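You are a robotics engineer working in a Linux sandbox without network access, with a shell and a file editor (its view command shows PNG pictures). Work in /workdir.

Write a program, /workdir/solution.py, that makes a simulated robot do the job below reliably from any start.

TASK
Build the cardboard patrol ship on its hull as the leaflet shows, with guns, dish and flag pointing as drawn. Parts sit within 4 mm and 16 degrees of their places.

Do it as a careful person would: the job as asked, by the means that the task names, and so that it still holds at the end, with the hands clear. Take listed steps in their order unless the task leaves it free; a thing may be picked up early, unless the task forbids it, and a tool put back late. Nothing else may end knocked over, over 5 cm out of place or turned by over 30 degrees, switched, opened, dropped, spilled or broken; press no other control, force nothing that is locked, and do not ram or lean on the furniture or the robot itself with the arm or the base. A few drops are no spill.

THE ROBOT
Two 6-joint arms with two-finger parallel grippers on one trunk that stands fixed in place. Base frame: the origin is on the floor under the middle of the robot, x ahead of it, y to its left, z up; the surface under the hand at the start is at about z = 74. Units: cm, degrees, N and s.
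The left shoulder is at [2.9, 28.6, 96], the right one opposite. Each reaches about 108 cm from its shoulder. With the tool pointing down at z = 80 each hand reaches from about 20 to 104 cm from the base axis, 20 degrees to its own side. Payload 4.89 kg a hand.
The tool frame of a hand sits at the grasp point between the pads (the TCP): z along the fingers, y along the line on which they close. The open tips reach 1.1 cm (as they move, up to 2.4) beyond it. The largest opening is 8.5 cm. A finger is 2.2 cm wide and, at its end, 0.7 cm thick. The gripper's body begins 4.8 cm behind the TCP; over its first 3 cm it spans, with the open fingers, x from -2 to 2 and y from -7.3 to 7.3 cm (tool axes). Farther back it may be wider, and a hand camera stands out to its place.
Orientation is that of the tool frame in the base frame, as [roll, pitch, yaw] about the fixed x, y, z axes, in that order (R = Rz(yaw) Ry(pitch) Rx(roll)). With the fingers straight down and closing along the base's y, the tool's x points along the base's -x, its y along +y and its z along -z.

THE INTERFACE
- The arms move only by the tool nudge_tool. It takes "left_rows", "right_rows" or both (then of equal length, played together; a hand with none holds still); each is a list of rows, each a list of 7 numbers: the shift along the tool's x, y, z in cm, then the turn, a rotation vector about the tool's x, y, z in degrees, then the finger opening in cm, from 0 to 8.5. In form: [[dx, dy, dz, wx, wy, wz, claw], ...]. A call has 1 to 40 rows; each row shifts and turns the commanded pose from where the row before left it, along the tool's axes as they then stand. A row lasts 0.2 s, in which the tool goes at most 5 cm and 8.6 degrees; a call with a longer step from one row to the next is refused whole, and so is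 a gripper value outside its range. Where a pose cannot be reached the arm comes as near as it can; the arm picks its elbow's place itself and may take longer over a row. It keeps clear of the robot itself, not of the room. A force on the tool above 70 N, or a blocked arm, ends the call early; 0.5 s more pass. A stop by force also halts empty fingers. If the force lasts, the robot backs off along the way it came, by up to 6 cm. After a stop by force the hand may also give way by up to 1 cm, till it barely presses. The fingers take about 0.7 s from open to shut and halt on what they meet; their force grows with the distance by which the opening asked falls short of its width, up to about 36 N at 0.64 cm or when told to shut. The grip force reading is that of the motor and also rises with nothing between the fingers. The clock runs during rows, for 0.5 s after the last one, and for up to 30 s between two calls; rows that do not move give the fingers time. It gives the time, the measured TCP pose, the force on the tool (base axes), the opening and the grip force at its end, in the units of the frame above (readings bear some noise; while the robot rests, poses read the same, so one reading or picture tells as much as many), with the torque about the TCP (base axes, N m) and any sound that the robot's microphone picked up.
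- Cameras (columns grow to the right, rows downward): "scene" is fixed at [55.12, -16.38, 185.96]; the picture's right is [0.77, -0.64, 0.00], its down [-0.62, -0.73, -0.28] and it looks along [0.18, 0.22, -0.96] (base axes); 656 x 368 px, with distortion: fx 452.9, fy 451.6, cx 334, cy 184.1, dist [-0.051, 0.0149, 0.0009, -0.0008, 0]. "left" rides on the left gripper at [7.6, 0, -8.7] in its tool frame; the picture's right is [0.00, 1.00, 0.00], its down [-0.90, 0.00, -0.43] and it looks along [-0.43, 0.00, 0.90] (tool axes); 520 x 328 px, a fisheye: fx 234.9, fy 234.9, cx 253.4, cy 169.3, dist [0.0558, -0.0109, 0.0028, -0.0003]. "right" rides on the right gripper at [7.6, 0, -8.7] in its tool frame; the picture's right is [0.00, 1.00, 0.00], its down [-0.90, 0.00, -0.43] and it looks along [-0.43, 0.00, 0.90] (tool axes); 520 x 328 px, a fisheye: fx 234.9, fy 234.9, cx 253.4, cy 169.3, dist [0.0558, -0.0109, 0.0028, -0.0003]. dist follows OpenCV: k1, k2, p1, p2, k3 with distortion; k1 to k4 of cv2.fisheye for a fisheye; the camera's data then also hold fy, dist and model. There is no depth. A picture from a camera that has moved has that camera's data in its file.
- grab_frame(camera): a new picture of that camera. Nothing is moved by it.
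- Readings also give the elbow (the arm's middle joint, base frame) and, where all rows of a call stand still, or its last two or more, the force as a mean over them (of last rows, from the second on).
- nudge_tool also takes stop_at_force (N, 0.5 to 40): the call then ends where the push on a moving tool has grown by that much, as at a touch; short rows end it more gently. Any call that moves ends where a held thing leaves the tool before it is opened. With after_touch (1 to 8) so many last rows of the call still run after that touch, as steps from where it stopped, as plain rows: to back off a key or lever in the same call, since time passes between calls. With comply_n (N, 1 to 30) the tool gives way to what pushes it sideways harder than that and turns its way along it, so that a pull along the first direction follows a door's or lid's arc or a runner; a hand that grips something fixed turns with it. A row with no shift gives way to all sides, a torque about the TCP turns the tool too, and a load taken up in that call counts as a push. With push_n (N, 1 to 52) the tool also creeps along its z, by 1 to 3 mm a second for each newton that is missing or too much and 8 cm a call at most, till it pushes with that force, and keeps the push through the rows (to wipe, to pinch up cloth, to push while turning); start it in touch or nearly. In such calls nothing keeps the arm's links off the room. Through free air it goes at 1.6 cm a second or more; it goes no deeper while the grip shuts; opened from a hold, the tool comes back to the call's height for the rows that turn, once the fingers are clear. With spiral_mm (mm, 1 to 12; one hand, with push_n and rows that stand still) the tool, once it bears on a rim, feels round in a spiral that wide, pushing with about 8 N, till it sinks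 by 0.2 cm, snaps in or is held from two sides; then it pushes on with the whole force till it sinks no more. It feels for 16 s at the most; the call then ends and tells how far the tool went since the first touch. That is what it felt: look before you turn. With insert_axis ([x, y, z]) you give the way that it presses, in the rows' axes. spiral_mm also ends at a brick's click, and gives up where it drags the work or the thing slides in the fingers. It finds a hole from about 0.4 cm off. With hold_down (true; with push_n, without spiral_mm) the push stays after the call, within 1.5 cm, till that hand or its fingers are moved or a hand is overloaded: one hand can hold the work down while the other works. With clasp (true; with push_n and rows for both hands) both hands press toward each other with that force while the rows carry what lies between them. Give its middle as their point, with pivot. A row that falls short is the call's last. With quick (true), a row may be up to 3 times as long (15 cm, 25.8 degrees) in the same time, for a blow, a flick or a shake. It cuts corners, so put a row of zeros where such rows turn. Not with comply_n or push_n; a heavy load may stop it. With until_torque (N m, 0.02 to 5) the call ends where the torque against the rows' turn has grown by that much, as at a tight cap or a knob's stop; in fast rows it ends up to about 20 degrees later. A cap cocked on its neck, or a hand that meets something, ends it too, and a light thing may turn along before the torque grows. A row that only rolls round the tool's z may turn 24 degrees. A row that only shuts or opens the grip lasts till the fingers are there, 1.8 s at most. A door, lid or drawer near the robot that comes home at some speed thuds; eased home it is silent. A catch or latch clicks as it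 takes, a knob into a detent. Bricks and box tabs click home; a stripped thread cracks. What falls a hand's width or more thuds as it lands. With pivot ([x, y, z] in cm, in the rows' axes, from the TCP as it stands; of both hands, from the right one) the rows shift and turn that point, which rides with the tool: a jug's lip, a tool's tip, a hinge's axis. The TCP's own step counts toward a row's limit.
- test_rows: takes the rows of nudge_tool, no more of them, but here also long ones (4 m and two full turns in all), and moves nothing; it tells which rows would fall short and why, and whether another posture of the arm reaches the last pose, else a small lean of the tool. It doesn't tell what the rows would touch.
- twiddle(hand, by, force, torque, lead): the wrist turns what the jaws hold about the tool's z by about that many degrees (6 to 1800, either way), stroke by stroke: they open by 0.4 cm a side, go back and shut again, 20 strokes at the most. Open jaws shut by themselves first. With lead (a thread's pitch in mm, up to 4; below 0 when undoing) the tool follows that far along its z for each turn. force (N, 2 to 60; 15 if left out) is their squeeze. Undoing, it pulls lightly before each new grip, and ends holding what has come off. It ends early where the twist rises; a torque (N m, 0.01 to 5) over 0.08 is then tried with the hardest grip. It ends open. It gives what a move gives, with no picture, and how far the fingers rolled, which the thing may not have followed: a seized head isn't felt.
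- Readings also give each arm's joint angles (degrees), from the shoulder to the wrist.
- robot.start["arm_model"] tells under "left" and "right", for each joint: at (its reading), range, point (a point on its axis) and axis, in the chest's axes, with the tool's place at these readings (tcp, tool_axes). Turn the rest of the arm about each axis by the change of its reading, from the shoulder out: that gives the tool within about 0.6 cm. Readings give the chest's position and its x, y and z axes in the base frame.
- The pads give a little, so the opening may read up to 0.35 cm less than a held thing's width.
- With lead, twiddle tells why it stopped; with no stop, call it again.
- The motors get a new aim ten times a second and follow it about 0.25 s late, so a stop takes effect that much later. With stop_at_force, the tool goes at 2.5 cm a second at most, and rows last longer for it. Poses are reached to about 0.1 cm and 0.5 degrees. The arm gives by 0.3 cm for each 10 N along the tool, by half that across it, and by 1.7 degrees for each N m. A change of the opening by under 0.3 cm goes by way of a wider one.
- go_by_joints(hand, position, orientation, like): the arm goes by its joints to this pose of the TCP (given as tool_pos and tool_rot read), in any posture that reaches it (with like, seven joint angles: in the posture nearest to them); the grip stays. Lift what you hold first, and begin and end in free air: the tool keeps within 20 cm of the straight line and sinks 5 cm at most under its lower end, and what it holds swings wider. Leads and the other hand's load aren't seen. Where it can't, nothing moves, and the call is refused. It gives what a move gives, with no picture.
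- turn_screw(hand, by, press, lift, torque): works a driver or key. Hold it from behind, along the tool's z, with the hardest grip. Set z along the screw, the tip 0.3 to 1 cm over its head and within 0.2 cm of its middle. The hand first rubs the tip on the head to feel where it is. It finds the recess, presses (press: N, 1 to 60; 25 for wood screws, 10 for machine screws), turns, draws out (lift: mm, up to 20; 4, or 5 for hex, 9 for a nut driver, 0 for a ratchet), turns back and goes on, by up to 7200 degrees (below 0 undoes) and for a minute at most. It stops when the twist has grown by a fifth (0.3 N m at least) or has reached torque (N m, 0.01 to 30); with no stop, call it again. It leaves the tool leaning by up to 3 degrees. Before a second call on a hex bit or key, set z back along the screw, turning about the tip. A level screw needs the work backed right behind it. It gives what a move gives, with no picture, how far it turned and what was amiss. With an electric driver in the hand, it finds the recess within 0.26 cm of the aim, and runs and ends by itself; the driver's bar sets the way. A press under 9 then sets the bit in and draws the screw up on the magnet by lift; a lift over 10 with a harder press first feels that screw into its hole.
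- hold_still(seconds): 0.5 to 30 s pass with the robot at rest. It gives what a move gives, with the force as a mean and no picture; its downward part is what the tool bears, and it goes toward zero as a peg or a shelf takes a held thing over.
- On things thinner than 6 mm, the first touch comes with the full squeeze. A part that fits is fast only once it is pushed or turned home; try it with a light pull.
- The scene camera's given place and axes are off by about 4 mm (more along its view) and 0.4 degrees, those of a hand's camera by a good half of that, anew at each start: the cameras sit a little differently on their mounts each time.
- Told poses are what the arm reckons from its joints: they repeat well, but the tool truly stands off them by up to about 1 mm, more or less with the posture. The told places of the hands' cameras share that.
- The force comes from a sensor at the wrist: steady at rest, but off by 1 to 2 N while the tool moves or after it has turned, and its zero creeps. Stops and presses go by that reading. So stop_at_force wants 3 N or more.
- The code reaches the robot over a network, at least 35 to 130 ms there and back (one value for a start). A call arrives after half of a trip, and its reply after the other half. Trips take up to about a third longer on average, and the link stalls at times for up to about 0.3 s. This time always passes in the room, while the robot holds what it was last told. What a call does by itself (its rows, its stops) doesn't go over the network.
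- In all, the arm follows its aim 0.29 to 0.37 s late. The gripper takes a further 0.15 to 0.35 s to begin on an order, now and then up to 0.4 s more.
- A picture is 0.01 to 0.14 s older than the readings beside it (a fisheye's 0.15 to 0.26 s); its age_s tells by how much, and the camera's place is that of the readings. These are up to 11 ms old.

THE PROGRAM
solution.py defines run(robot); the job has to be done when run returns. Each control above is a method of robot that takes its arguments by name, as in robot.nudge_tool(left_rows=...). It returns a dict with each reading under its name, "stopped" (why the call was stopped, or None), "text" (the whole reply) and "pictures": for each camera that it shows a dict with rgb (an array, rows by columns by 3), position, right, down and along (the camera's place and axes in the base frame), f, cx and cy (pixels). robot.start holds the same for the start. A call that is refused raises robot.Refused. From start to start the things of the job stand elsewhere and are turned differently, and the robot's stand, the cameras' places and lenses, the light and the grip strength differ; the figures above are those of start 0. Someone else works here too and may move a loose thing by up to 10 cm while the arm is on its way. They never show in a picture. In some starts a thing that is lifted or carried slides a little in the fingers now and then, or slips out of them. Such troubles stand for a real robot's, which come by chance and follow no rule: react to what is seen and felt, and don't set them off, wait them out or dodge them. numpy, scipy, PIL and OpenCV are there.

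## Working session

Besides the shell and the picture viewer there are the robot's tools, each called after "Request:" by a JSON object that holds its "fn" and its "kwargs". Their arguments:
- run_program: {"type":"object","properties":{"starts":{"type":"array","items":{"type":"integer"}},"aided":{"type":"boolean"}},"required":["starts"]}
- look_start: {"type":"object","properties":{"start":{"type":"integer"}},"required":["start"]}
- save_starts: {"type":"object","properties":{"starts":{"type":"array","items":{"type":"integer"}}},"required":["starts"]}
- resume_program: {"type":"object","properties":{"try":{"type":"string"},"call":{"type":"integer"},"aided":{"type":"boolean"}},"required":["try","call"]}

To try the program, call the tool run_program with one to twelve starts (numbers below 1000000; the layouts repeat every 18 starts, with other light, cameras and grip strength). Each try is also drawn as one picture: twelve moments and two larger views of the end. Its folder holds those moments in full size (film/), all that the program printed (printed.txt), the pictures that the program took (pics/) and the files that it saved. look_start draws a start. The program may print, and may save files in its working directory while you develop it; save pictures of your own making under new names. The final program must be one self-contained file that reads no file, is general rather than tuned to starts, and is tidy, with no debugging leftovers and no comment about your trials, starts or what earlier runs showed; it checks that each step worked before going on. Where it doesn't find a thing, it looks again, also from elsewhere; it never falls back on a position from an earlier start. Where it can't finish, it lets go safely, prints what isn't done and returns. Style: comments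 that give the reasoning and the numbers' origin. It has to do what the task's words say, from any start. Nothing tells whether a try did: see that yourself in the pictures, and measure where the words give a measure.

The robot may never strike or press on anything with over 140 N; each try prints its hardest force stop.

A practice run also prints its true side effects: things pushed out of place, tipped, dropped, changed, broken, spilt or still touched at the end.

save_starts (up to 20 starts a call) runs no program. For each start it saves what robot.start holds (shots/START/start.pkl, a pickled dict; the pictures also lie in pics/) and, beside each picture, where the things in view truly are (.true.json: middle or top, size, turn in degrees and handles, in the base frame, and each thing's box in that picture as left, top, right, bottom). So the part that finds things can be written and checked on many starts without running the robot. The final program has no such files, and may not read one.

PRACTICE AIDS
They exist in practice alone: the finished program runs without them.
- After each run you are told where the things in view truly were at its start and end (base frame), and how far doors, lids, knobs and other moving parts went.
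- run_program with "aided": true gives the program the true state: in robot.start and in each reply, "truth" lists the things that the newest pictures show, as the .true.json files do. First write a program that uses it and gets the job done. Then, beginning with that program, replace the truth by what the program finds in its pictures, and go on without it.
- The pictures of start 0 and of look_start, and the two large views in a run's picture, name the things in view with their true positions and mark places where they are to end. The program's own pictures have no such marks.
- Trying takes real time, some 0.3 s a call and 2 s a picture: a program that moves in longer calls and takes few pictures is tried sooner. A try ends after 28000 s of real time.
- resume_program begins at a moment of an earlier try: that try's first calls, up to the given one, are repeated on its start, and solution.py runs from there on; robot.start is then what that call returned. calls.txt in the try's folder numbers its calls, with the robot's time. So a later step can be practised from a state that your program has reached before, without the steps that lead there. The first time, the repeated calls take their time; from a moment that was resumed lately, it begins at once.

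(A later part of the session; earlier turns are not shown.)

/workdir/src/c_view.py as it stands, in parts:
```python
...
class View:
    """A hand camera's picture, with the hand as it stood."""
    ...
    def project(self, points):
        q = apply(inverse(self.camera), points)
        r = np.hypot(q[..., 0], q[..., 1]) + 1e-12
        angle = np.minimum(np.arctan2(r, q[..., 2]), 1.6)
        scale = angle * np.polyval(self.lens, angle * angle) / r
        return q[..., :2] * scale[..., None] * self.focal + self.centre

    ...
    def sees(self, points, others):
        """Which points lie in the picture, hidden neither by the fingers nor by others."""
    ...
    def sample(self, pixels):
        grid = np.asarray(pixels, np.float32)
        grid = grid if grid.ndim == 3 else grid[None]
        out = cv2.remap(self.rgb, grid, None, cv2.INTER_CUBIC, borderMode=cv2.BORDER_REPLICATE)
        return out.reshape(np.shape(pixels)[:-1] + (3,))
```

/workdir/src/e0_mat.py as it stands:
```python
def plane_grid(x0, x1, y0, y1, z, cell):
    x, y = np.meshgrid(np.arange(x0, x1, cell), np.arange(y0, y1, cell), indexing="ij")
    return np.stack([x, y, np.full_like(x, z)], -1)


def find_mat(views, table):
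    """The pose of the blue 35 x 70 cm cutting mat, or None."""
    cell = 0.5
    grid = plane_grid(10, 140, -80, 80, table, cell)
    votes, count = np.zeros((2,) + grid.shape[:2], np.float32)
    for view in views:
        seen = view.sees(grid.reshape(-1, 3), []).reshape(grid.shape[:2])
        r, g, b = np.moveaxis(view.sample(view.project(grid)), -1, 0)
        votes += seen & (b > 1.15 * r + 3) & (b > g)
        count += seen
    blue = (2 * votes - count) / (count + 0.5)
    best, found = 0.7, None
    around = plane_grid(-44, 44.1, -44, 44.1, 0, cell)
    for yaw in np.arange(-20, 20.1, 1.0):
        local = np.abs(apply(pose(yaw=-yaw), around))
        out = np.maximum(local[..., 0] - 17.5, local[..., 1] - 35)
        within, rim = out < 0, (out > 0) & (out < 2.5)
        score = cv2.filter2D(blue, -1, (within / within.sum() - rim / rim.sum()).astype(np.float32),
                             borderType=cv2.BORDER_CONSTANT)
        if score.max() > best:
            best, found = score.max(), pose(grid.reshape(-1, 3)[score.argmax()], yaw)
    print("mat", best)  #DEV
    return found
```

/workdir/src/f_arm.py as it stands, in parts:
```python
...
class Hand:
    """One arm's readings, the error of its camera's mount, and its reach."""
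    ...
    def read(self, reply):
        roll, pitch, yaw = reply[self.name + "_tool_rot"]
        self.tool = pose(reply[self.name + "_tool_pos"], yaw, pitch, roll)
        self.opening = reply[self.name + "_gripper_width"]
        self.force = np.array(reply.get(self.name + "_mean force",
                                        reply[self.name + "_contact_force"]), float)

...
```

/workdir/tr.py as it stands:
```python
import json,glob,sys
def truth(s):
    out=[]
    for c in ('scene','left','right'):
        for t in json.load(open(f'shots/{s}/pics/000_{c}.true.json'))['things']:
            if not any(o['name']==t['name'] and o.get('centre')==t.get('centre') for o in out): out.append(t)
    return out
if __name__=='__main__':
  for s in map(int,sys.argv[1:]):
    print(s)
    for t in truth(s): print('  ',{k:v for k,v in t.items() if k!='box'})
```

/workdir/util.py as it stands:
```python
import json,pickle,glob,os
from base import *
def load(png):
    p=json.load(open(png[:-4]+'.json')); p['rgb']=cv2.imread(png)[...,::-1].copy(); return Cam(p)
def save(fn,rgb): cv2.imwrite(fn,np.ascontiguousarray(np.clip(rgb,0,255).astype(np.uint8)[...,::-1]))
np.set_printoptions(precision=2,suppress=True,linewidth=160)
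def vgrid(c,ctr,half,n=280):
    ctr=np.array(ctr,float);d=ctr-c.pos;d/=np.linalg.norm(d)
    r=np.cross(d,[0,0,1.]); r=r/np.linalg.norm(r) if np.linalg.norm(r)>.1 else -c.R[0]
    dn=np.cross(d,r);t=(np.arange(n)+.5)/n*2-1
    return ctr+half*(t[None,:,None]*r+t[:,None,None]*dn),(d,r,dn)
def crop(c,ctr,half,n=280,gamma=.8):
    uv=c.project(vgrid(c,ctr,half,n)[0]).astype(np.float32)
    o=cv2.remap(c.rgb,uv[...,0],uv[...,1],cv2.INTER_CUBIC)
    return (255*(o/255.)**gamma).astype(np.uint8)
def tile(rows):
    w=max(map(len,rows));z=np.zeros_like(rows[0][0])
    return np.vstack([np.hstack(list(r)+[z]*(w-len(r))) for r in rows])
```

Request:
{"fn": "run_program", "kwargs": {"starts": [0,1,2]}}

```text
start 0: the program ran to its end; ended at 38 s after 51 calls; force stops 0; side effects: none; picture: runs/005_start0/film.png
truly, at the start (base frame, cm): model hull middle [73.7, 0.0, 77.6], turned -89.0 degrees; deckhouse middle [85.7, 23.0, 75.8], turned -90.0 degrees; bridge middle [96.3, 30.0, 75.9], turned 7.0 degrees; mast tower middle [61.0, -1.2, 77.1], turned -6.0 degrees; mast platform middle [53.8, 6.8, 75.0], turned 6.0 degrees; mast middle [94.5, 11.1, 76.1], turned -115.0 degrees; radar dish middle [82.7, -20.2, 75.6], turned 60.0 degrees; red flag middle [97.3, -34.5, 76.2], turned -56.0 degrees; radome middle [60.4, -19.9, 75.1], turned -141.0 degrees; gun platform middle [51.5, 15.3, 75.6], turned 167.0 degrees; main gun middle [65.3, 28.8, 74.9], turned -22.0 degrees; anchor locker middle [70.0, -24.9, 74.7], turned 49.0 degrees; tube cradle middle [93.9, 21.2, 74.7], turned 134.0 degrees; tube bundle middle [99.5, -30.1, 74.7], turned 97.0 degrees; tube bundle middle [86.7, 12.6, 74.7], turned 30.0 degrees; hangar middle [85.1, 3.7,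 75.8], turned -61.0 degrees
truly, at the end (base frame, cm): model hull middle [73.7, 0.0, 77.6], turned -89.0 degrees; deckhouse middle [85.7, 23.0, 75.8], turned -90.0 degrees; bridge middle [96.3, 30.0, 75.9], turned 7.0 degrees; mast tower middle [61.0, -1.2, 77.1], turned -6.0 degrees; mast platform middle [53.8, 6.8, 75.0], turned 6.0 degrees; mast middle [94.5, 11.1, 76.1], turned -115.0 degrees; radar dish middle [82.7, -20.2, 75.6], turned 60.0 degrees; red flag middle [97.3, -34.5, 76.2], turned -56.0 degrees; radome middle [60.4, -19.9, 75.1], turned -141.0 degrees; gun platform middle [51.5, 15.3, 75.6], turned 167.0 degrees; main gun middle [65.3, 28.8, 74.9], turned -22.0 degrees; anchor locker middle [70.0, -24.9, 74.7], turned 49.0 degrees; tube cradle middle [93.9, 21.2, 74.7], turned 134.0 degrees; tube bundle middle [99.5, -30.1, 74.7], turned 97.0 degrees; tube bundle middle [86.7, 12.6, 74.7], turned 30.0 degrees; hangar middle [85.1, 3.7, 75.8], turned -61.0 degrees
mat 0.9762808
[83.  -2.5 74. ] 0.0

start 1: the program crashed; ended at 4 s after 6 calls; force stops 0; side effects: none; picture: runs/005_start1/film.png
truly, at the start (base frame, cm): model hull middle [58.5, 8.0, 77.6], turned -90.0 degrees; deckhouse middle [70.1, 33.3, 75.8], turned -87.0 degrees; bridge middle [78.1, 14.4, 75.9], turned -62.0 degrees; mast tower middle [41.6, 17.7, 77.1], turned 135.0 degrees; mast platform middle [70.4, 3.3, 75.0], turned -42.0 degrees; mast middle [75.3, -11.9, 76.1], turned 85.0 degrees; radar dish middle [71.4, -15.9, 75.6], turned -30.0 degrees; red flag middle [80.2, -5.9, 76.2], turned 52.0 degrees; radome middle [49.6, -7.6, 75.1], turned -49.0 degrees; gun platform middle [76.2, 44.3, 75.6], turned -145.0 degrees; main gun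 middle [39.6, 32.3, 74.9], turned 121.0 degrees; anchor locker middle [63.1, -17.0, 74.7], turned -120.0 degrees; tube cradle middle [57.8, 40.1, 74.7], turned -10.0 degrees; tube bundle middle [68.7, 9.0, 74.7], turned -74.0 degrees; tube bundle middle [77.0, 35.6, 74.7], turned -163.0 degrees; hangar middle [79.3, 1.5, 75.8], turned -83.0 degrees
truly, at the end (base frame, cm): model hull middle [58.5, 8.0, 77.6], turned -90.0 degrees; deckhouse middle [70.1, 33.3, 75.8], turned -87.0 degrees; bridge middle [78.1, 14.4, 75.9], turned -62.0 degrees; mast tower middle [41.6, 17.7, 77.1], turned 135.0 degrees; mast platform middle [70.4, 3.3, 75.0], turned -42.0 degrees; mast middle [75.3, -11.9, 76.1], turned 85.0 degrees; radar dish middle [71.4, -15.9, 75.6], turned -30.0 degrees; red flag middle [80.2, -5.9, 76.2], turned 52.0 degrees; radome middle [49.6, -7.6, 75.1], turned -49.0 degrees; gun platform middle [76.2, 44.3, 75.6], turned -145.0 degrees; main gun middle [39.6, 32.3, 74.9], turned 121.0 degrees; anchor locker middle [63.1, -17.0, 74.7], turned -120.0 degrees; tube cradle middle [57.8, 40.1, 74.7], turned -10.0 degrees; tube bundle middle [68.7, 9.0, 74.7], turned -74.0 degrees; tube bundle middle [77.0, 35.6, 74.7], turned -163.0 degrees; hangar middle [79.3, 1.5, 75.8], turned -83.0 degrees
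mat 0.7
Traceback (most recent call last):
  File "solution.py", line 497, in run
    mat=find_mat(views,74.0);print(mat[:3,3],yaw_of(mat))
                                   ~~~^^^^^^
TypeError: 'NoneType' object is not subscriptable

start 2: the program ran to its end; ended at 37 s after 51 calls; force stops 0; side effects: none; picture: runs/005_start2/film.png
truly, at the start (base frame, cm): model hull middle [63.4, 13.6, 77.6], turned -1.0 degrees; deckhouse middle [60.6, 31.6, 75.8], turned 91.0 degrees; bridge middle [59.1, 1.9, 75.9], turned 4.0 degrees; mast tower middle [73.1, -11.7, 77.1], turned 2.0 degrees; mast platform middle [76.1, 1.6, 75.0], turned 70.0 degrees; mast middle [82.1, -23.5, 76.1], turned 129.0 degrees; radar dish middle [67.7, -12.4, 75.6], turned -46.0 degrees; red flag middle [55.1, -22.7, 76.2], turned 101.0 degrees; radome middle [65.7, -31.0, 75.1], turned 97.0 degrees; gun platform middle [74.2, 24.7, 75.6], turned -160.0 degrees; main gun middle [87.0, 25.2, 74.9], turned 54.0 degrees; anchor locker middle [57.4, -34.7, 74.7], turned 122.0 degrees; tube cradle middle [90.3, 14.6, 74.7], turned -72.0 degrees; tube bundle middle [66.8, 0.1, 74.7], turned -89.0 degrees; tube bundle middle [82.1, -12.7, 74.7], turned 24.0 degrees; hangar middle [91.0, 0.6, 75.8], turned -85.0 degrees
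truly, at the end (base frame, cm): model hull middle [63.4, 13.6, 77.6], turned -1.0 degrees; deckhouse middle [60.6, 31.6, 75.8], turned 91.0 degrees; bridge middle [59.1, 1.9, 75.9], turned 4.0 degrees; mast tower middle [73.1, -11.7, 77.1], turned 2.0 degrees; mast platform middle [76.1, 1.6, 75.0], turned 70.0 degrees; mast middle [82.1, -23.5, 76.1], turned 129.0 degrees; radar dish middle [67.7, -12.4, 75.6], turned -46.0 degrees; red flag middle [55.1, -22.7, 76.2], turned 101.0 degrees; radome middle [65.7, -31.0, 75.1], turned 97.0 degrees; gun platform middle [74.2, 24.7, 75.6], turned -160.0 degrees; main gun middle [87.0, 25.2, 74.9], turned 54.0 degrees; anchor locker middle [57.4, -34.7, 74.7], turned 122.0 degrees; tube cradle middle [90.3, 14.6, 74.7], turned -72.0 degrees; tube bundle middle [66.8, 0.1, 74.7], turned -89.0 degrees; tube bundle middle [82.1, -12.7, 74.7], turned 24.0 degrees; hangar middle [91.0, 0.6, 75.8], turned -85.0 degrees
mat 1.2752984
[83.  -2.5 74. ] 0.0
```

```bash
cd /workdir; ls runs runs/005*
```

```text
runs:
002_start0
003_start16
004_start16
005_start0
005_start1
005_start2

runs/005_start0:
calls.txt
film
film.png
pics
printed.txt
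solution.py
survey.pkl

runs/005_start1:
calls.txt
film
film.png
pics
printed.txt
solution.py

runs/005_start2:
calls.txt
film
film.png
pics
printed.txt
solution.py
survey.pkl
```

```bash
cd /workdir; cat > dev.py <<'E'
import json,pickle,glob,os,sys,time
os.environ.setdefault('OPENBLAS_NUM_THREADS','1')
for _f in sorted(glob.glob('/workdir/src/*.py')): exec(compile(open(_f).read(),_f,'exec'))
from util import save,tile
from tr import truth
def loadpic(png):
    p=json.load(open(png[:-4]+'.json')); p['rgb']=cv2.imread(png)[...,::-1].copy(); return p
def survey(s):
    st,log=pickle.load(open(sorted(glob.glob(f'/workdir/runs/*_start{s}/survey.pkl'))[-1],'rb'))
    H={n:Hand(n,st) for n in('left','right')};V=[]
    for k,p,rep in log: H[k].read(rep);V.append(View(p,H[k]))
    return H,V
E
python3 -c "
from dev import *
for s in range(18):
  st=pickle.load(open(f'shots/{s}/start.pkl','rb'));T=truth(s)[0]
  if abs(T['yaw']+90)>5: continue
  o=[]
  for n in('left','right'):
    v=View(st['pictures'][n],Hand(n,st));x,y,_=T['centre']
    for g in (plane_grid(x+8,x+24,y-30,y+30,74,.5),plane_grid(x-25,x-10,y-30,y+30,74,.5),plane_grid(x-20,x+25,y-46,y-41,74,.5)):
      g=g.reshape(-1,3);g=g[v.sees(g,[])];o.append(np.median(v.sample(v.project(g)),0).astype(int) if len(g) else '')
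  print(s,*o)
"
```

```text
0 [ 77  94 102] [214 185 139] [245 231 212] [73 92 99] [203 175 127] [221 210 190]
1 [ 81 103 116] [219 194 156] [223 213 199] [ 91 100 103] [246 188 136] [251 207 179]
3 [ 81 101 116] [215 188 152] [225 211 199] [ 76 101 116] [194 177 140] [215 213 204]
4 [ 95 114 120] [246 213 167] [253 236 214] [ 97 122 135] [253 229 186] [250 243 232]
5 [ 85 111 134] [222 201 172] [233 225 221] [ 89 121 145] [217 198 166] [241 239 238]
6 [ 97 125 146] [254 244 206] [254 254 253] [ 83 104 120] [220 193 155] [229 219 209]
7 [ 89 115 140] [246 219 189] [252 242 237] [ 77 106 127] [184 169 144] [195 194 193]
8 [66 88 95] [210 192 147] [206 203 187] [66 82 87] [190 166 119] [191 181 159]
9 [73 87 91] [197 171 126] [204 194 176] [ 86  99 104] [224 184 129] [239 216 192]
10 [ 83 116 138] [188 176 146] [223 225 221] [ 67  93 110] [154 142 114] [183 183 177]
11 [60 81 96] [180 162 130] [186 181 176] [ 66  88 105] [189 169 135] [191 187 182]
12 [64 82 91] [190 170 132] [169 164 152] [ 78  99 111] [ 40 135  97] [222 211 196]
13 [ 81 104 115] [234 208 168] [224 213 202] [ 78  98 108] [215 187 146] [200 189 174]
15 [ 77 100 109] [236 209 163] [233 223 207] [ 71  94 103] [212 189 144] [223 217 202]
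16 [ 86 112 130] [227 205 169] [240 233 225] [ 88 117 132] [223 201 163] [244 238 230]
```

```bash
cd /workdir; python3 - <<'E'
s=open('src/e0_mat.py').read()
s=s.replace('''        r, g, b = np.moveaxis(view.sample(view.project(grid)), -1, 0)
        votes += seen & (b > 1.15 * r + 3) & (b > g)
''','''        colour = np.log(np.maximum(view.sample(view.project(grid)), 0) + 5)
        # Every camera has its own cast, so blue is judged against the warmest fifth of
        # the picture, the wood: log(b / r) is 0.7 higher on the mat, log(b / g) 0.36.
        cool = colour[..., 2:] - colour[..., :2]
        cool -= np.percentile(cool[seen], 20, axis=0)
        votes += seen & (cool[..., 0] > 0.5) & (cool[..., 1] > 0.24)
''')
open('src/e0_mat.py','w').write(s)
E
cat src/a_geom.py src/b_kit.py src/c_view.py src/e0_mat.py src/f_arm.py exp1.py > solution.py; python3 solution.py
```

```text
(no output)
```

Request:
{"fn": "run_program", "kwargs": {"starts": [1,6,7,9,12,14,17]}}

```text
start 1: the program ran to its end; ended at 37 s after 51 calls; force stops 0; side effects: none; picture: runs/006_start1/film.png
truly, at the start (base frame, cm): model hull middle [58.5, 8.0, 77.6], turned -90.0 degrees; deckhouse middle [70.1, 33.3, 75.8], turned -87.0 degrees; bridge middle [78.1, 14.4, 75.9], turned -62.0 degrees; mast tower middle [41.6, 17.7, 77.1], turned 135.0 degrees; mast platform middle [70.4, 3.3, 75.0], turned -42.0 degrees; mast middle [75.3, -11.9, 76.1], turned 85.0 degrees; radar dish middle [71.4, -15.9, 75.6], turned -30.0 degrees; red flag middle [80.2, -5.9, 76.2], turned 52.0 degrees; radome middle [49.6, -7.6, 75.1], turned -49.0 degrees; gun platform middle [76.2, 44.3, 75.6], turned -145.0 degrees; main gun middle [39.6, 32.3, 74.9], turned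 121.0 degrees; anchor locker middle [63.1, -17.0, 74.7], turned -120.0 degrees; tube cradle middle [57.8, 40.1, 74.7], turned -10.0 degrees; tube bundle middle [68.7, 9.0, 74.7], turned -74.0 degrees; tube bundle middle [77.0, 35.6, 74.7], turned -163.0 degrees; hangar middle [79.3, 1.5, 75.8], turned -83.0 degrees
truly, at the end (base frame, cm): model hull middle [58.5, 8.0, 77.6], turned -90.0 degrees; deckhouse middle [70.1, 33.3, 75.8], turned -87.0 degrees; bridge middle [78.1, 14.4, 75.9], turned -62.0 degrees; mast platform middle [70.4, 3.3, 75.0], turned -42.0 degrees; mast middle [75.3, -11.9, 76.1], turned 85.0 degrees; radar dish middle [71.4, -15.9, 75.6], turned -30.0 degrees; red flag middle [80.2, -5.9, 76.2], turned 52.0 degrees; radome middle [49.6, -7.6, 75.1], turned -49.0 degrees; gun platform middle [76.2, 44.3, 75.6], turned -145.0 degrees; anchor locker middle [63.1, -17.0, 74.7], turned -120.0 degrees; tube cradle middle [57.8, 40.1, 74.7], turned -10.0 degrees; tube bundle middle [68.7, 9.0, 74.7], turned -74.0 degrees; tube bundle middle [77.0, 35.6, 74.7], turned -163.0 degrees; hangar middle [79.3, 1.5, 75.8], turned -83.0 degrees; helideck middle [53.3, -18.0, 74.6], turned -179.0 degrees; small gun middle [65.0, -24.4, 74.7], turned 18.0 degrees
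mat 1.1031992
[68.   7.5 74. ] 0.0

start 6: the program ran to its end; ended at 39 s after 51 calls; force stops 0; side effects: none; picture: runs/006_start6/film.png
truly, at the start (base frame, cm): model hull middle [62.4, 17.4, 77.6], turned -89.0 degrees; deckhouse middle [74.0, 38.6, 75.8], turned -94.0 degrees; bridge middle [78.1, 22.6, 75.9], turned 117.0 degrees; mast tower middle [61.7, 44.1, 77.1], turned -119.0 degrees; mast platform middle [71.9, 4.7, 75.0], turned 74.0 degrees; mast middle [82.8, -5.1, 76.1], turned 9.0 degrees; radar dish middle [84.9, -10.9, 75.6], turned -116.0 degrees; red flag middle [72.6, -17.6, 76.2], turned -25.0 degrees; radome middle [52.7, 8.4, 75.1], turned 65.0 degrees; gun platform middle [52.6, 37.4, 75.6], turned -141.0 degrees; main gun middle [48.9, 44.9, 74.9], turned -150.0 degrees; anchor locker middle [79.3, 5.8, 74.7], turned -64.0 degrees; tube cradle middle [88.2, 43.8, 74.7], turned -31.0 degrees; tube bundle middle [82.6, 32.2, 74.7], turned 19.0 degrees; tube bundle middle [89.9, -17.2, 74.7], turned -83.0 degrees; hangar middle [78.5, 13.6, 75.8], turned -81.0 degrees
truly, at the end (base frame, cm): model hull middle [62.4, 17.4, 77.6], turned -89.0 degrees; deckhouse middle [74.0, 38.6, 75.8], turned -94.0 degrees; bridge middle [78.1, 22.6, 75.9], turned 117.0 degrees; mast tower middle [61.7, 44.1, 77.1], turned -119.0 degrees; mast platform middle [71.9, 4.7, 75.0], turned 74.0 degrees; mast middle [82.8, -5.1, 76.1], turned 9.0 degrees; radar dish middle [84.9, -10.9, 75.6], turned -116.0 degrees; red flag middle [72.6, -17.6, 76.2], turned -25.0 degrees; radome middle [52.7, 8.4, 75.1], turned 65.0 degrees; gun platform middle [52.6, 37.4, 75.6], turned -141.0 degrees; main gun middle [48.9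, 44.9, 74.9], turned -150.0 degrees; anchor locker middle [79.3, 5.8, 74.7], turned -64.0 degrees; tube cradle middle [88.2, 43.8, 74.7], turned -31.0 degrees; tube bundle middle [82.6, 32.2, 74.7], turned 19.0 degrees; tube bundle middle [89.9, -17.2, 74.7], turned -83.0 degrees; hangar middle [78.5, 13.6, 75.8], turned -81.0 degrees
mat 1.1035324
[72.5 13.  74. ] 0.0

start 7: the program ran to its end; ended at 34 s after 51 calls; force stops 0; side effects: none; picture: runs/006_start7/film.png
truly, at the start (base frame, cm): model hull middle [72.9, -2.9, 77.6], turned -90.0 degrees; deckhouse middle [87.1, 13.6, 75.8], turned 167.0 degrees; bridge middle [56.7, 9.5, 75.9], turned 66.0 degrees; mast tower middle [81.8, 31.0, 77.1], turned 90.0 degrees; mast platform middle [83.4, -9.2, 75.0], turned -99.0 degrees; mast middle [63.8, -28.2, 76.1], turned 17.0 degrees; radar dish middle [61.3, -4.7, 75.6], turned -43.0 degrees; red flag middle [101.3, -34.3, 76.2], turned 151.0 degrees; radome middle [71.9, -31.7, 75.1], turned 89.0 degrees; gun platform middle [74.1, 25.8, 75.6], turned -53.0 degrees; main gun middle [58.6, 1.2, 74.9], turned -165.0 degrees; anchor locker middle [75.8, -35.8, 74.7], turned 56.0 degrees; tube cradle middle [85.5, 1.9, 74.7], turned 124.0 degrees; tube bundle middle [89.0, 29.4, 74.7], turned -112.0 degrees; tube bundle middle [82.4, -21.0, 74.7], turned 17.0 degrees; hangar middle [92.1, -7.7, 75.8], turned -92.0 degrees
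truly, at the end (base frame, cm): model hull middle [72.9, -2.9, 77.6], turned -90.0 degrees; deckhouse middle [87.1, 13.6, 75.8], turned 167.0 degrees; bridge middle [56.7, 9.5, 75.9], turned 66.0 degrees; mast tower middle [81.8, 31.0, 77.1], turned 90.0 degrees; mast platform middle [83.4, -9.2, 75.0], turned -99.0 degrees; mast middle [63.8, -28.2, 76.1], turned 17.0 degrees; radar dish middle [61.3, -4.7, 75.6], turned -43.0 degrees; red flag middle [101.3, -34.3, 76.2], turned 151.0 degrees; radome middle [71.9, -31.7, 75.1], turned 89.0 degrees; gun platform middle [74.1, 25.8, 75.6], turned -53.0 degrees; main gun middle [58.6, 1.2, 74.9], turned -165.0 degrees; anchor locker middle [75.8, -35.8, 74.7], turned 56.0 degrees; tube cradle middle [85.5, 1.9, 74.7], turned 124.0 degrees; tube bundle middle [89.0, 29.4, 74.7], turned -112.0 degrees; tube bundle middle [82.4, -21.0, 74.7], turned 17.0 degrees; hangar middle [92.1, -7.7, 75.8], turned -92.0 degrees
mat 1.0730468
[83. -7. 74.] 0.0

start 9: the program ran to its end; ended at 35 s after 51 calls; force stops 0; side effects: none; picture: runs/006_start9/film.png
truly, at the start (base frame, cm): model hull middle [73.5, 3.0, 77.6], turned -90.0 degrees; deckhouse middle [86.3, 25.0, 75.8], turned -1.0 degrees; bridge middle [80.3, 38.1, 75.9], turned -160.0 degrees; mast tower middle [63.7, -5.7, 77.1], turned 28.0 degrees; mast platform middle [83.1, 3.3, 75.0], turned 102.0 degrees; mast middle [96.0, -29.3, 76.1], turned 43.0 degrees; radar dish middle [55.6, -14.7, 75.6], turned -61.0 degrees; red flag middle [62.5, -19.7, 76.2], turned 67.0 degrees; radome middle [93.6, -2.7, 75.1], turned -19.0 degrees; gun platform middle [64.1, 37.1, 75.6], turned -43.0 degrees; main gun middle [61.5, 10.6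, 74.9], turned -28.0 degrees; anchor locker middle [76.5, -24.2, 74.7], turned -171.0 degrees; tube cradle middle [90.1, 16.2, 74.7], turned 21.0 degrees; tube bundle middle [95.4, 34.3, 74.7], turned -19.0 degrees; tube bundle middle [90.8, 38.1, 74.7], turned 168.0 degrees; hangar middle [92.7, 6.9, 75.8], turned 87.0 degrees
truly, at the end (base frame, cm): model hull middle [73.5, 3.0, 77.6], turned -90.0 degrees; deckhouse middle [86.3, 25.0, 75.8], turned -1.0 degrees; bridge middle [80.3, 38.1, 75.9], turned -160.0 degrees; mast tower middle [63.7, -5.7, 77.1], turned 28.0 degrees; mast platform middle [83.1, 3.3, 75.0], turned 102.0 degrees; mast middle [96.0, -29.3, 76.1], turned 43.0 degrees; radome middle [93.6, -2.7, 75.1], turned -19.0 degrees; gun platform middle [64.1, 37.1, 75.6], turned -43.0 degrees; main gun middle [61.5, 10.6, 74.9], turned -28.0 degrees; anchor locker middle [76.5, -24.2, 74.7], turned -171.0 degrees; tube cradle middle [90.1, 16.2, 74.7], turned 21.0 degrees; tube bundle middle [95.4, 34.3, 74.7], turned -19.0 degrees; tube bundle middle [90.8, 38.1, 74.7], turned 168.0 degrees; hangar middle [92.7, 6.9, 75.8], turned 87.0 degrees; helideck middle [88.6, -19.8, 74.6], turned -72.0 degrees; small gun middle [84.9, -29.0, 74.7], turned 132.0 degrees
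mat 1.0787878
[82.5  2.5 74. ] 0.0

start 12: the program ran to its end; ended at 38 s after 51 calls; force stops 0; side effects: none; picture: runs/006_start12/film.png
truly, at the start (base frame, cm): model hull middle [58.5, -7.0, 77.6], turned -90.0 degrees; deckhouse middle [70.2, 14.9, 75.8], turned 85.0 degrees; bridge middle [74.8, -2.0, 75.9], turned 158.0 degrees; mast tower middle [40.4, -20.3, 77.1], turned 90.0 degrees; mast platform middle [47.4, -3.2, 75.0], turned -41.0 degrees; mast middle [67.9, 0.8, 76.1], turned 10.0 degrees; radar dish middle [56.0, -33.2, 75.6], turned -168.0 degrees; red flag middle [69.8, -13.9, 76.2], turned 106.0 degrees; radome middle [46.8, -29.2, 75.1], turned -73.0 degrees; gun platform middle [39.3, 26.6, 75.6], turned 123.0 degrees; main gun middle [45.9, 17.1, 74.9], turned 7.0 degrees; anchor locker middle [56.5, -44.3, 74.7], turned 120.0 degrees; tube cradle middle [59.3, 22.6, 74.7], turned 138.0 degrees; tube bundle middle [72.3, -8.7, 74.7], turned 74.0 degrees; tube bundle middle [71.4, 26.0, 74.7], turned 73.0 degrees; hangar middle [76.8, -22.0, 75.8], turned 105.0 degrees
truly, at the end (base frame, cm): model hull middle [58.5, -7.0, 77.6], turned -90.0 degrees; deckhouse middle [70.2, 14.9, 75.8], turned 85.0 degrees; bridge middle [74.8, -2.0, 75.9], turned 158.0 degrees; mast tower middle [40.4, -20.3, 77.1], turned 90.0 degrees; mast platform middle [47.4, -3.2, 75.0], turned -41.0 degrees; mast middle [67.9, 0.8, 76.1], turned 10.0 degrees; radar dish middle [56.0, -33.2, 75.6], turned -168.0 degrees; red flag middle [69.8, -13.9, 76.2], turned 106.0 degrees; radome middle [46.8, -29.2, 75.1], turned -73.0 degrees; gun platform middle [39.3, 26.6, 75.6], turned 123.0 degrees; main gun middle [45.9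, 17.1, 74.9], turned 7.0 degrees; anchor locker middle [56.5, -44.3, 74.7], turned 120.0 degrees; tube cradle middle [59.3, 22.6, 74.7], turned 138.0 degrees; tube bundle middle [72.3, -8.7, 74.7], turned 74.0 degrees; tube bundle middle [71.4, 26.0, 74.7], turned 73.0 degrees; hangar middle [76.8, -22.0, 75.8], turned 105.0 degrees
mat 1.15275
[67.5 -7.5 74. ] 0.0
left None [-0.11  0.09  0.17 -0.   -0.01 -0.01] [36.  32.5 90. ]

start 14: the program ran to its end; ended at 34 s after 51 calls; force stops 0; side effects: none; picture: runs/006_start14/film.png
truly, at the start (base frame, cm): model hull middle [56.0, 7.4, 77.6], turned 71.0 degrees; deckhouse middle [85.0, 39.1, 75.8], turned -169.0 degrees; bridge middle [74.8, 24.1, 75.9], turned -95.0 degrees; mast tower middle [85.9, -0.6, 77.1], turned 49.0 degrees; mast platform middle [86.6, -22.6, 75.0], turned 87.0 degrees; mast middle [86.2, 22.7, 76.1], turned 18.0 degrees; radar dish middle [76.0, -4.3, 75.6], turned -24.0 degrees; red flag middle [71.8, -15.3, 76.2], turned 129.0 degrees; radome middle [56.9, -24.6, 75.1], turned 115.0 degrees; gun platform middle [66.8, 34.0, 75.6], turned 132.0 degrees; main gun middle [60.3, 41.6, 74.9], turned 44.0 degrees; anchor locker middle [64.4, -19.9, 74.7], turned -180.0 degrees; tube cradle middle [87.1, 28.8, 74.7], turned -77.0 degrees; tube bundle middle [73.8, 14.7, 74.7], turned 140.0 degrees; tube bundle middle [74.8, 32.8, 74.7], turned 179.0 degrees; hangar middle [79.4, 6.8, 75.8], turned -82.0 degrees
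truly, at the end (base frame, cm): model hull middle [56.0, 7.4, 77.6], turned 71.0 degrees; deckhouse middle [85.0, 39.1, 75.8], turned -169.0 degrees; bridge middle [74.8, 24.1, 75.9], turned -95.0 degrees; mast tower middle [85.9, -0.6, 77.1], turned 49.0 degrees; mast platform middle [86.6, -22.6, 75.0], turned 87.0 degrees; mast middle [86.2, 22.7, 76.1], turned 18.0 degrees; radar dish middle [76.0, -4.3, 75.6], turned -24.0 degrees; red flag middle [71.8, -15.3, 76.2], turned 129.0 degrees; radome middle [56.9, -24.6, 75.1], turned 115.0 degrees; gun platform middle [66.8, 34.0, 75.6], turned 132.0 degrees; main gun middle [60.3, 41.6, 74.9], turned 44.0 degrees; anchor locker middle [64.4, -19.9, 74.7], turned -180.0 degrees; tube cradle middle [87.1, 28.8, 74.7], turned -77.0 degrees; tube bundle middle [73.8, 14.7, 74.7], turned 140.0 degrees; tube bundle middle [74.8, 32.8, 74.7], turned 179.0 degrees; hangar middle [79.4, 6.8, 75.8], turned -82.0 degrees
mat 1.3503771
[78.  8. 74.] 0.0

start 17: the program ran to its end; ended at 35 s after 51 calls; force stops 0; side effects: none; picture: runs/006_start17/film.png
truly, at the start (base frame, cm): model hull middle [66.5, -3.2, 77.6], turned 91.0 degrees; deckhouse middle [80.8, 25.4, 75.8], turned -91.0 degrees; bridge middle [89.0, -4.1, 75.9], turned -164.0 degrees; mast tower middle [78.7, 35.2, 77.1], turned 124.0 degrees; mast platform middle [79.0, -4.0, 75.0], turned -42.0 degrees; mast middle [88.9, 2.1, 76.1], turned 81.0 degrees; radar dish middle [79.6, -15.3, 75.6], turned -167.0 degrees; red flag middle [67.7, -28.0, 76.2], turned -73.0 degrees; radome middle [88.1, -14.3, 75.1], turned 106.0 degrees; gun platform middle [59.5, 24.1, 75.6], turned 73.0 degrees; main gun middle [66.2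, 24.3, 74.9], turned 96.0 degrees; anchor locker middle [71.2, -34.3, 74.7], turned -150.0 degrees; tube cradle middle [81.5, 14.6, 74.7], turned -118.0 degrees; tube bundle middle [83.4, 2.0, 74.7], turned -82.0 degrees; tube bundle middle [75.7, 4.1, 74.7], turned -12.0 degrees; hangar middle [86.5, -25.3, 75.8], turned 4.0 degrees
truly, at the end (base frame, cm): model hull middle [66.5, -3.2, 77.6], turned 91.0 degrees; deckhouse middle [80.8, 25.4, 75.8], turned -91.0 degrees; bridge middle [89.0, -4.1, 75.9], turned -164.0 degrees; mast tower middle [78.7, 35.2, 77.1], turned 124.0 degrees; mast platform middle [79.0, -4.0, 75.0], turned -42.0 degrees; mast middle [88.9, 2.1, 76.1], turned 81.0 degrees; radar dish middle [79.6, -15.3, 75.6], turned -167.0 degrees; red flag middle [67.7, -28.0, 76.2], turned -73.0 degrees; radome middle [88.1, -14.3, 75.1], turned 106.0 degrees; gun platform middle [59.5, 24.1, 75.6], turned 73.0 degrees; main gun middle [66.2, 24.3, 74.9], turned 96.0 degrees; anchor locker middle [71.2, -34.3, 74.7], turned -150.0 degrees; tube cradle middle [81.5, 14.6, 74.7], turned -118.0 degrees; tube bundle middle [83.4, 2.0, 74.7], turned -82.0 degrees; tube bundle middle [75.7, 4.1, 74.7], turned -12.0 degrees; hangar middle [86.5, -25.3, 75.8], turned 4.0 degrees
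mat 1.0933414
[78. -2. 74.] 0.0
```

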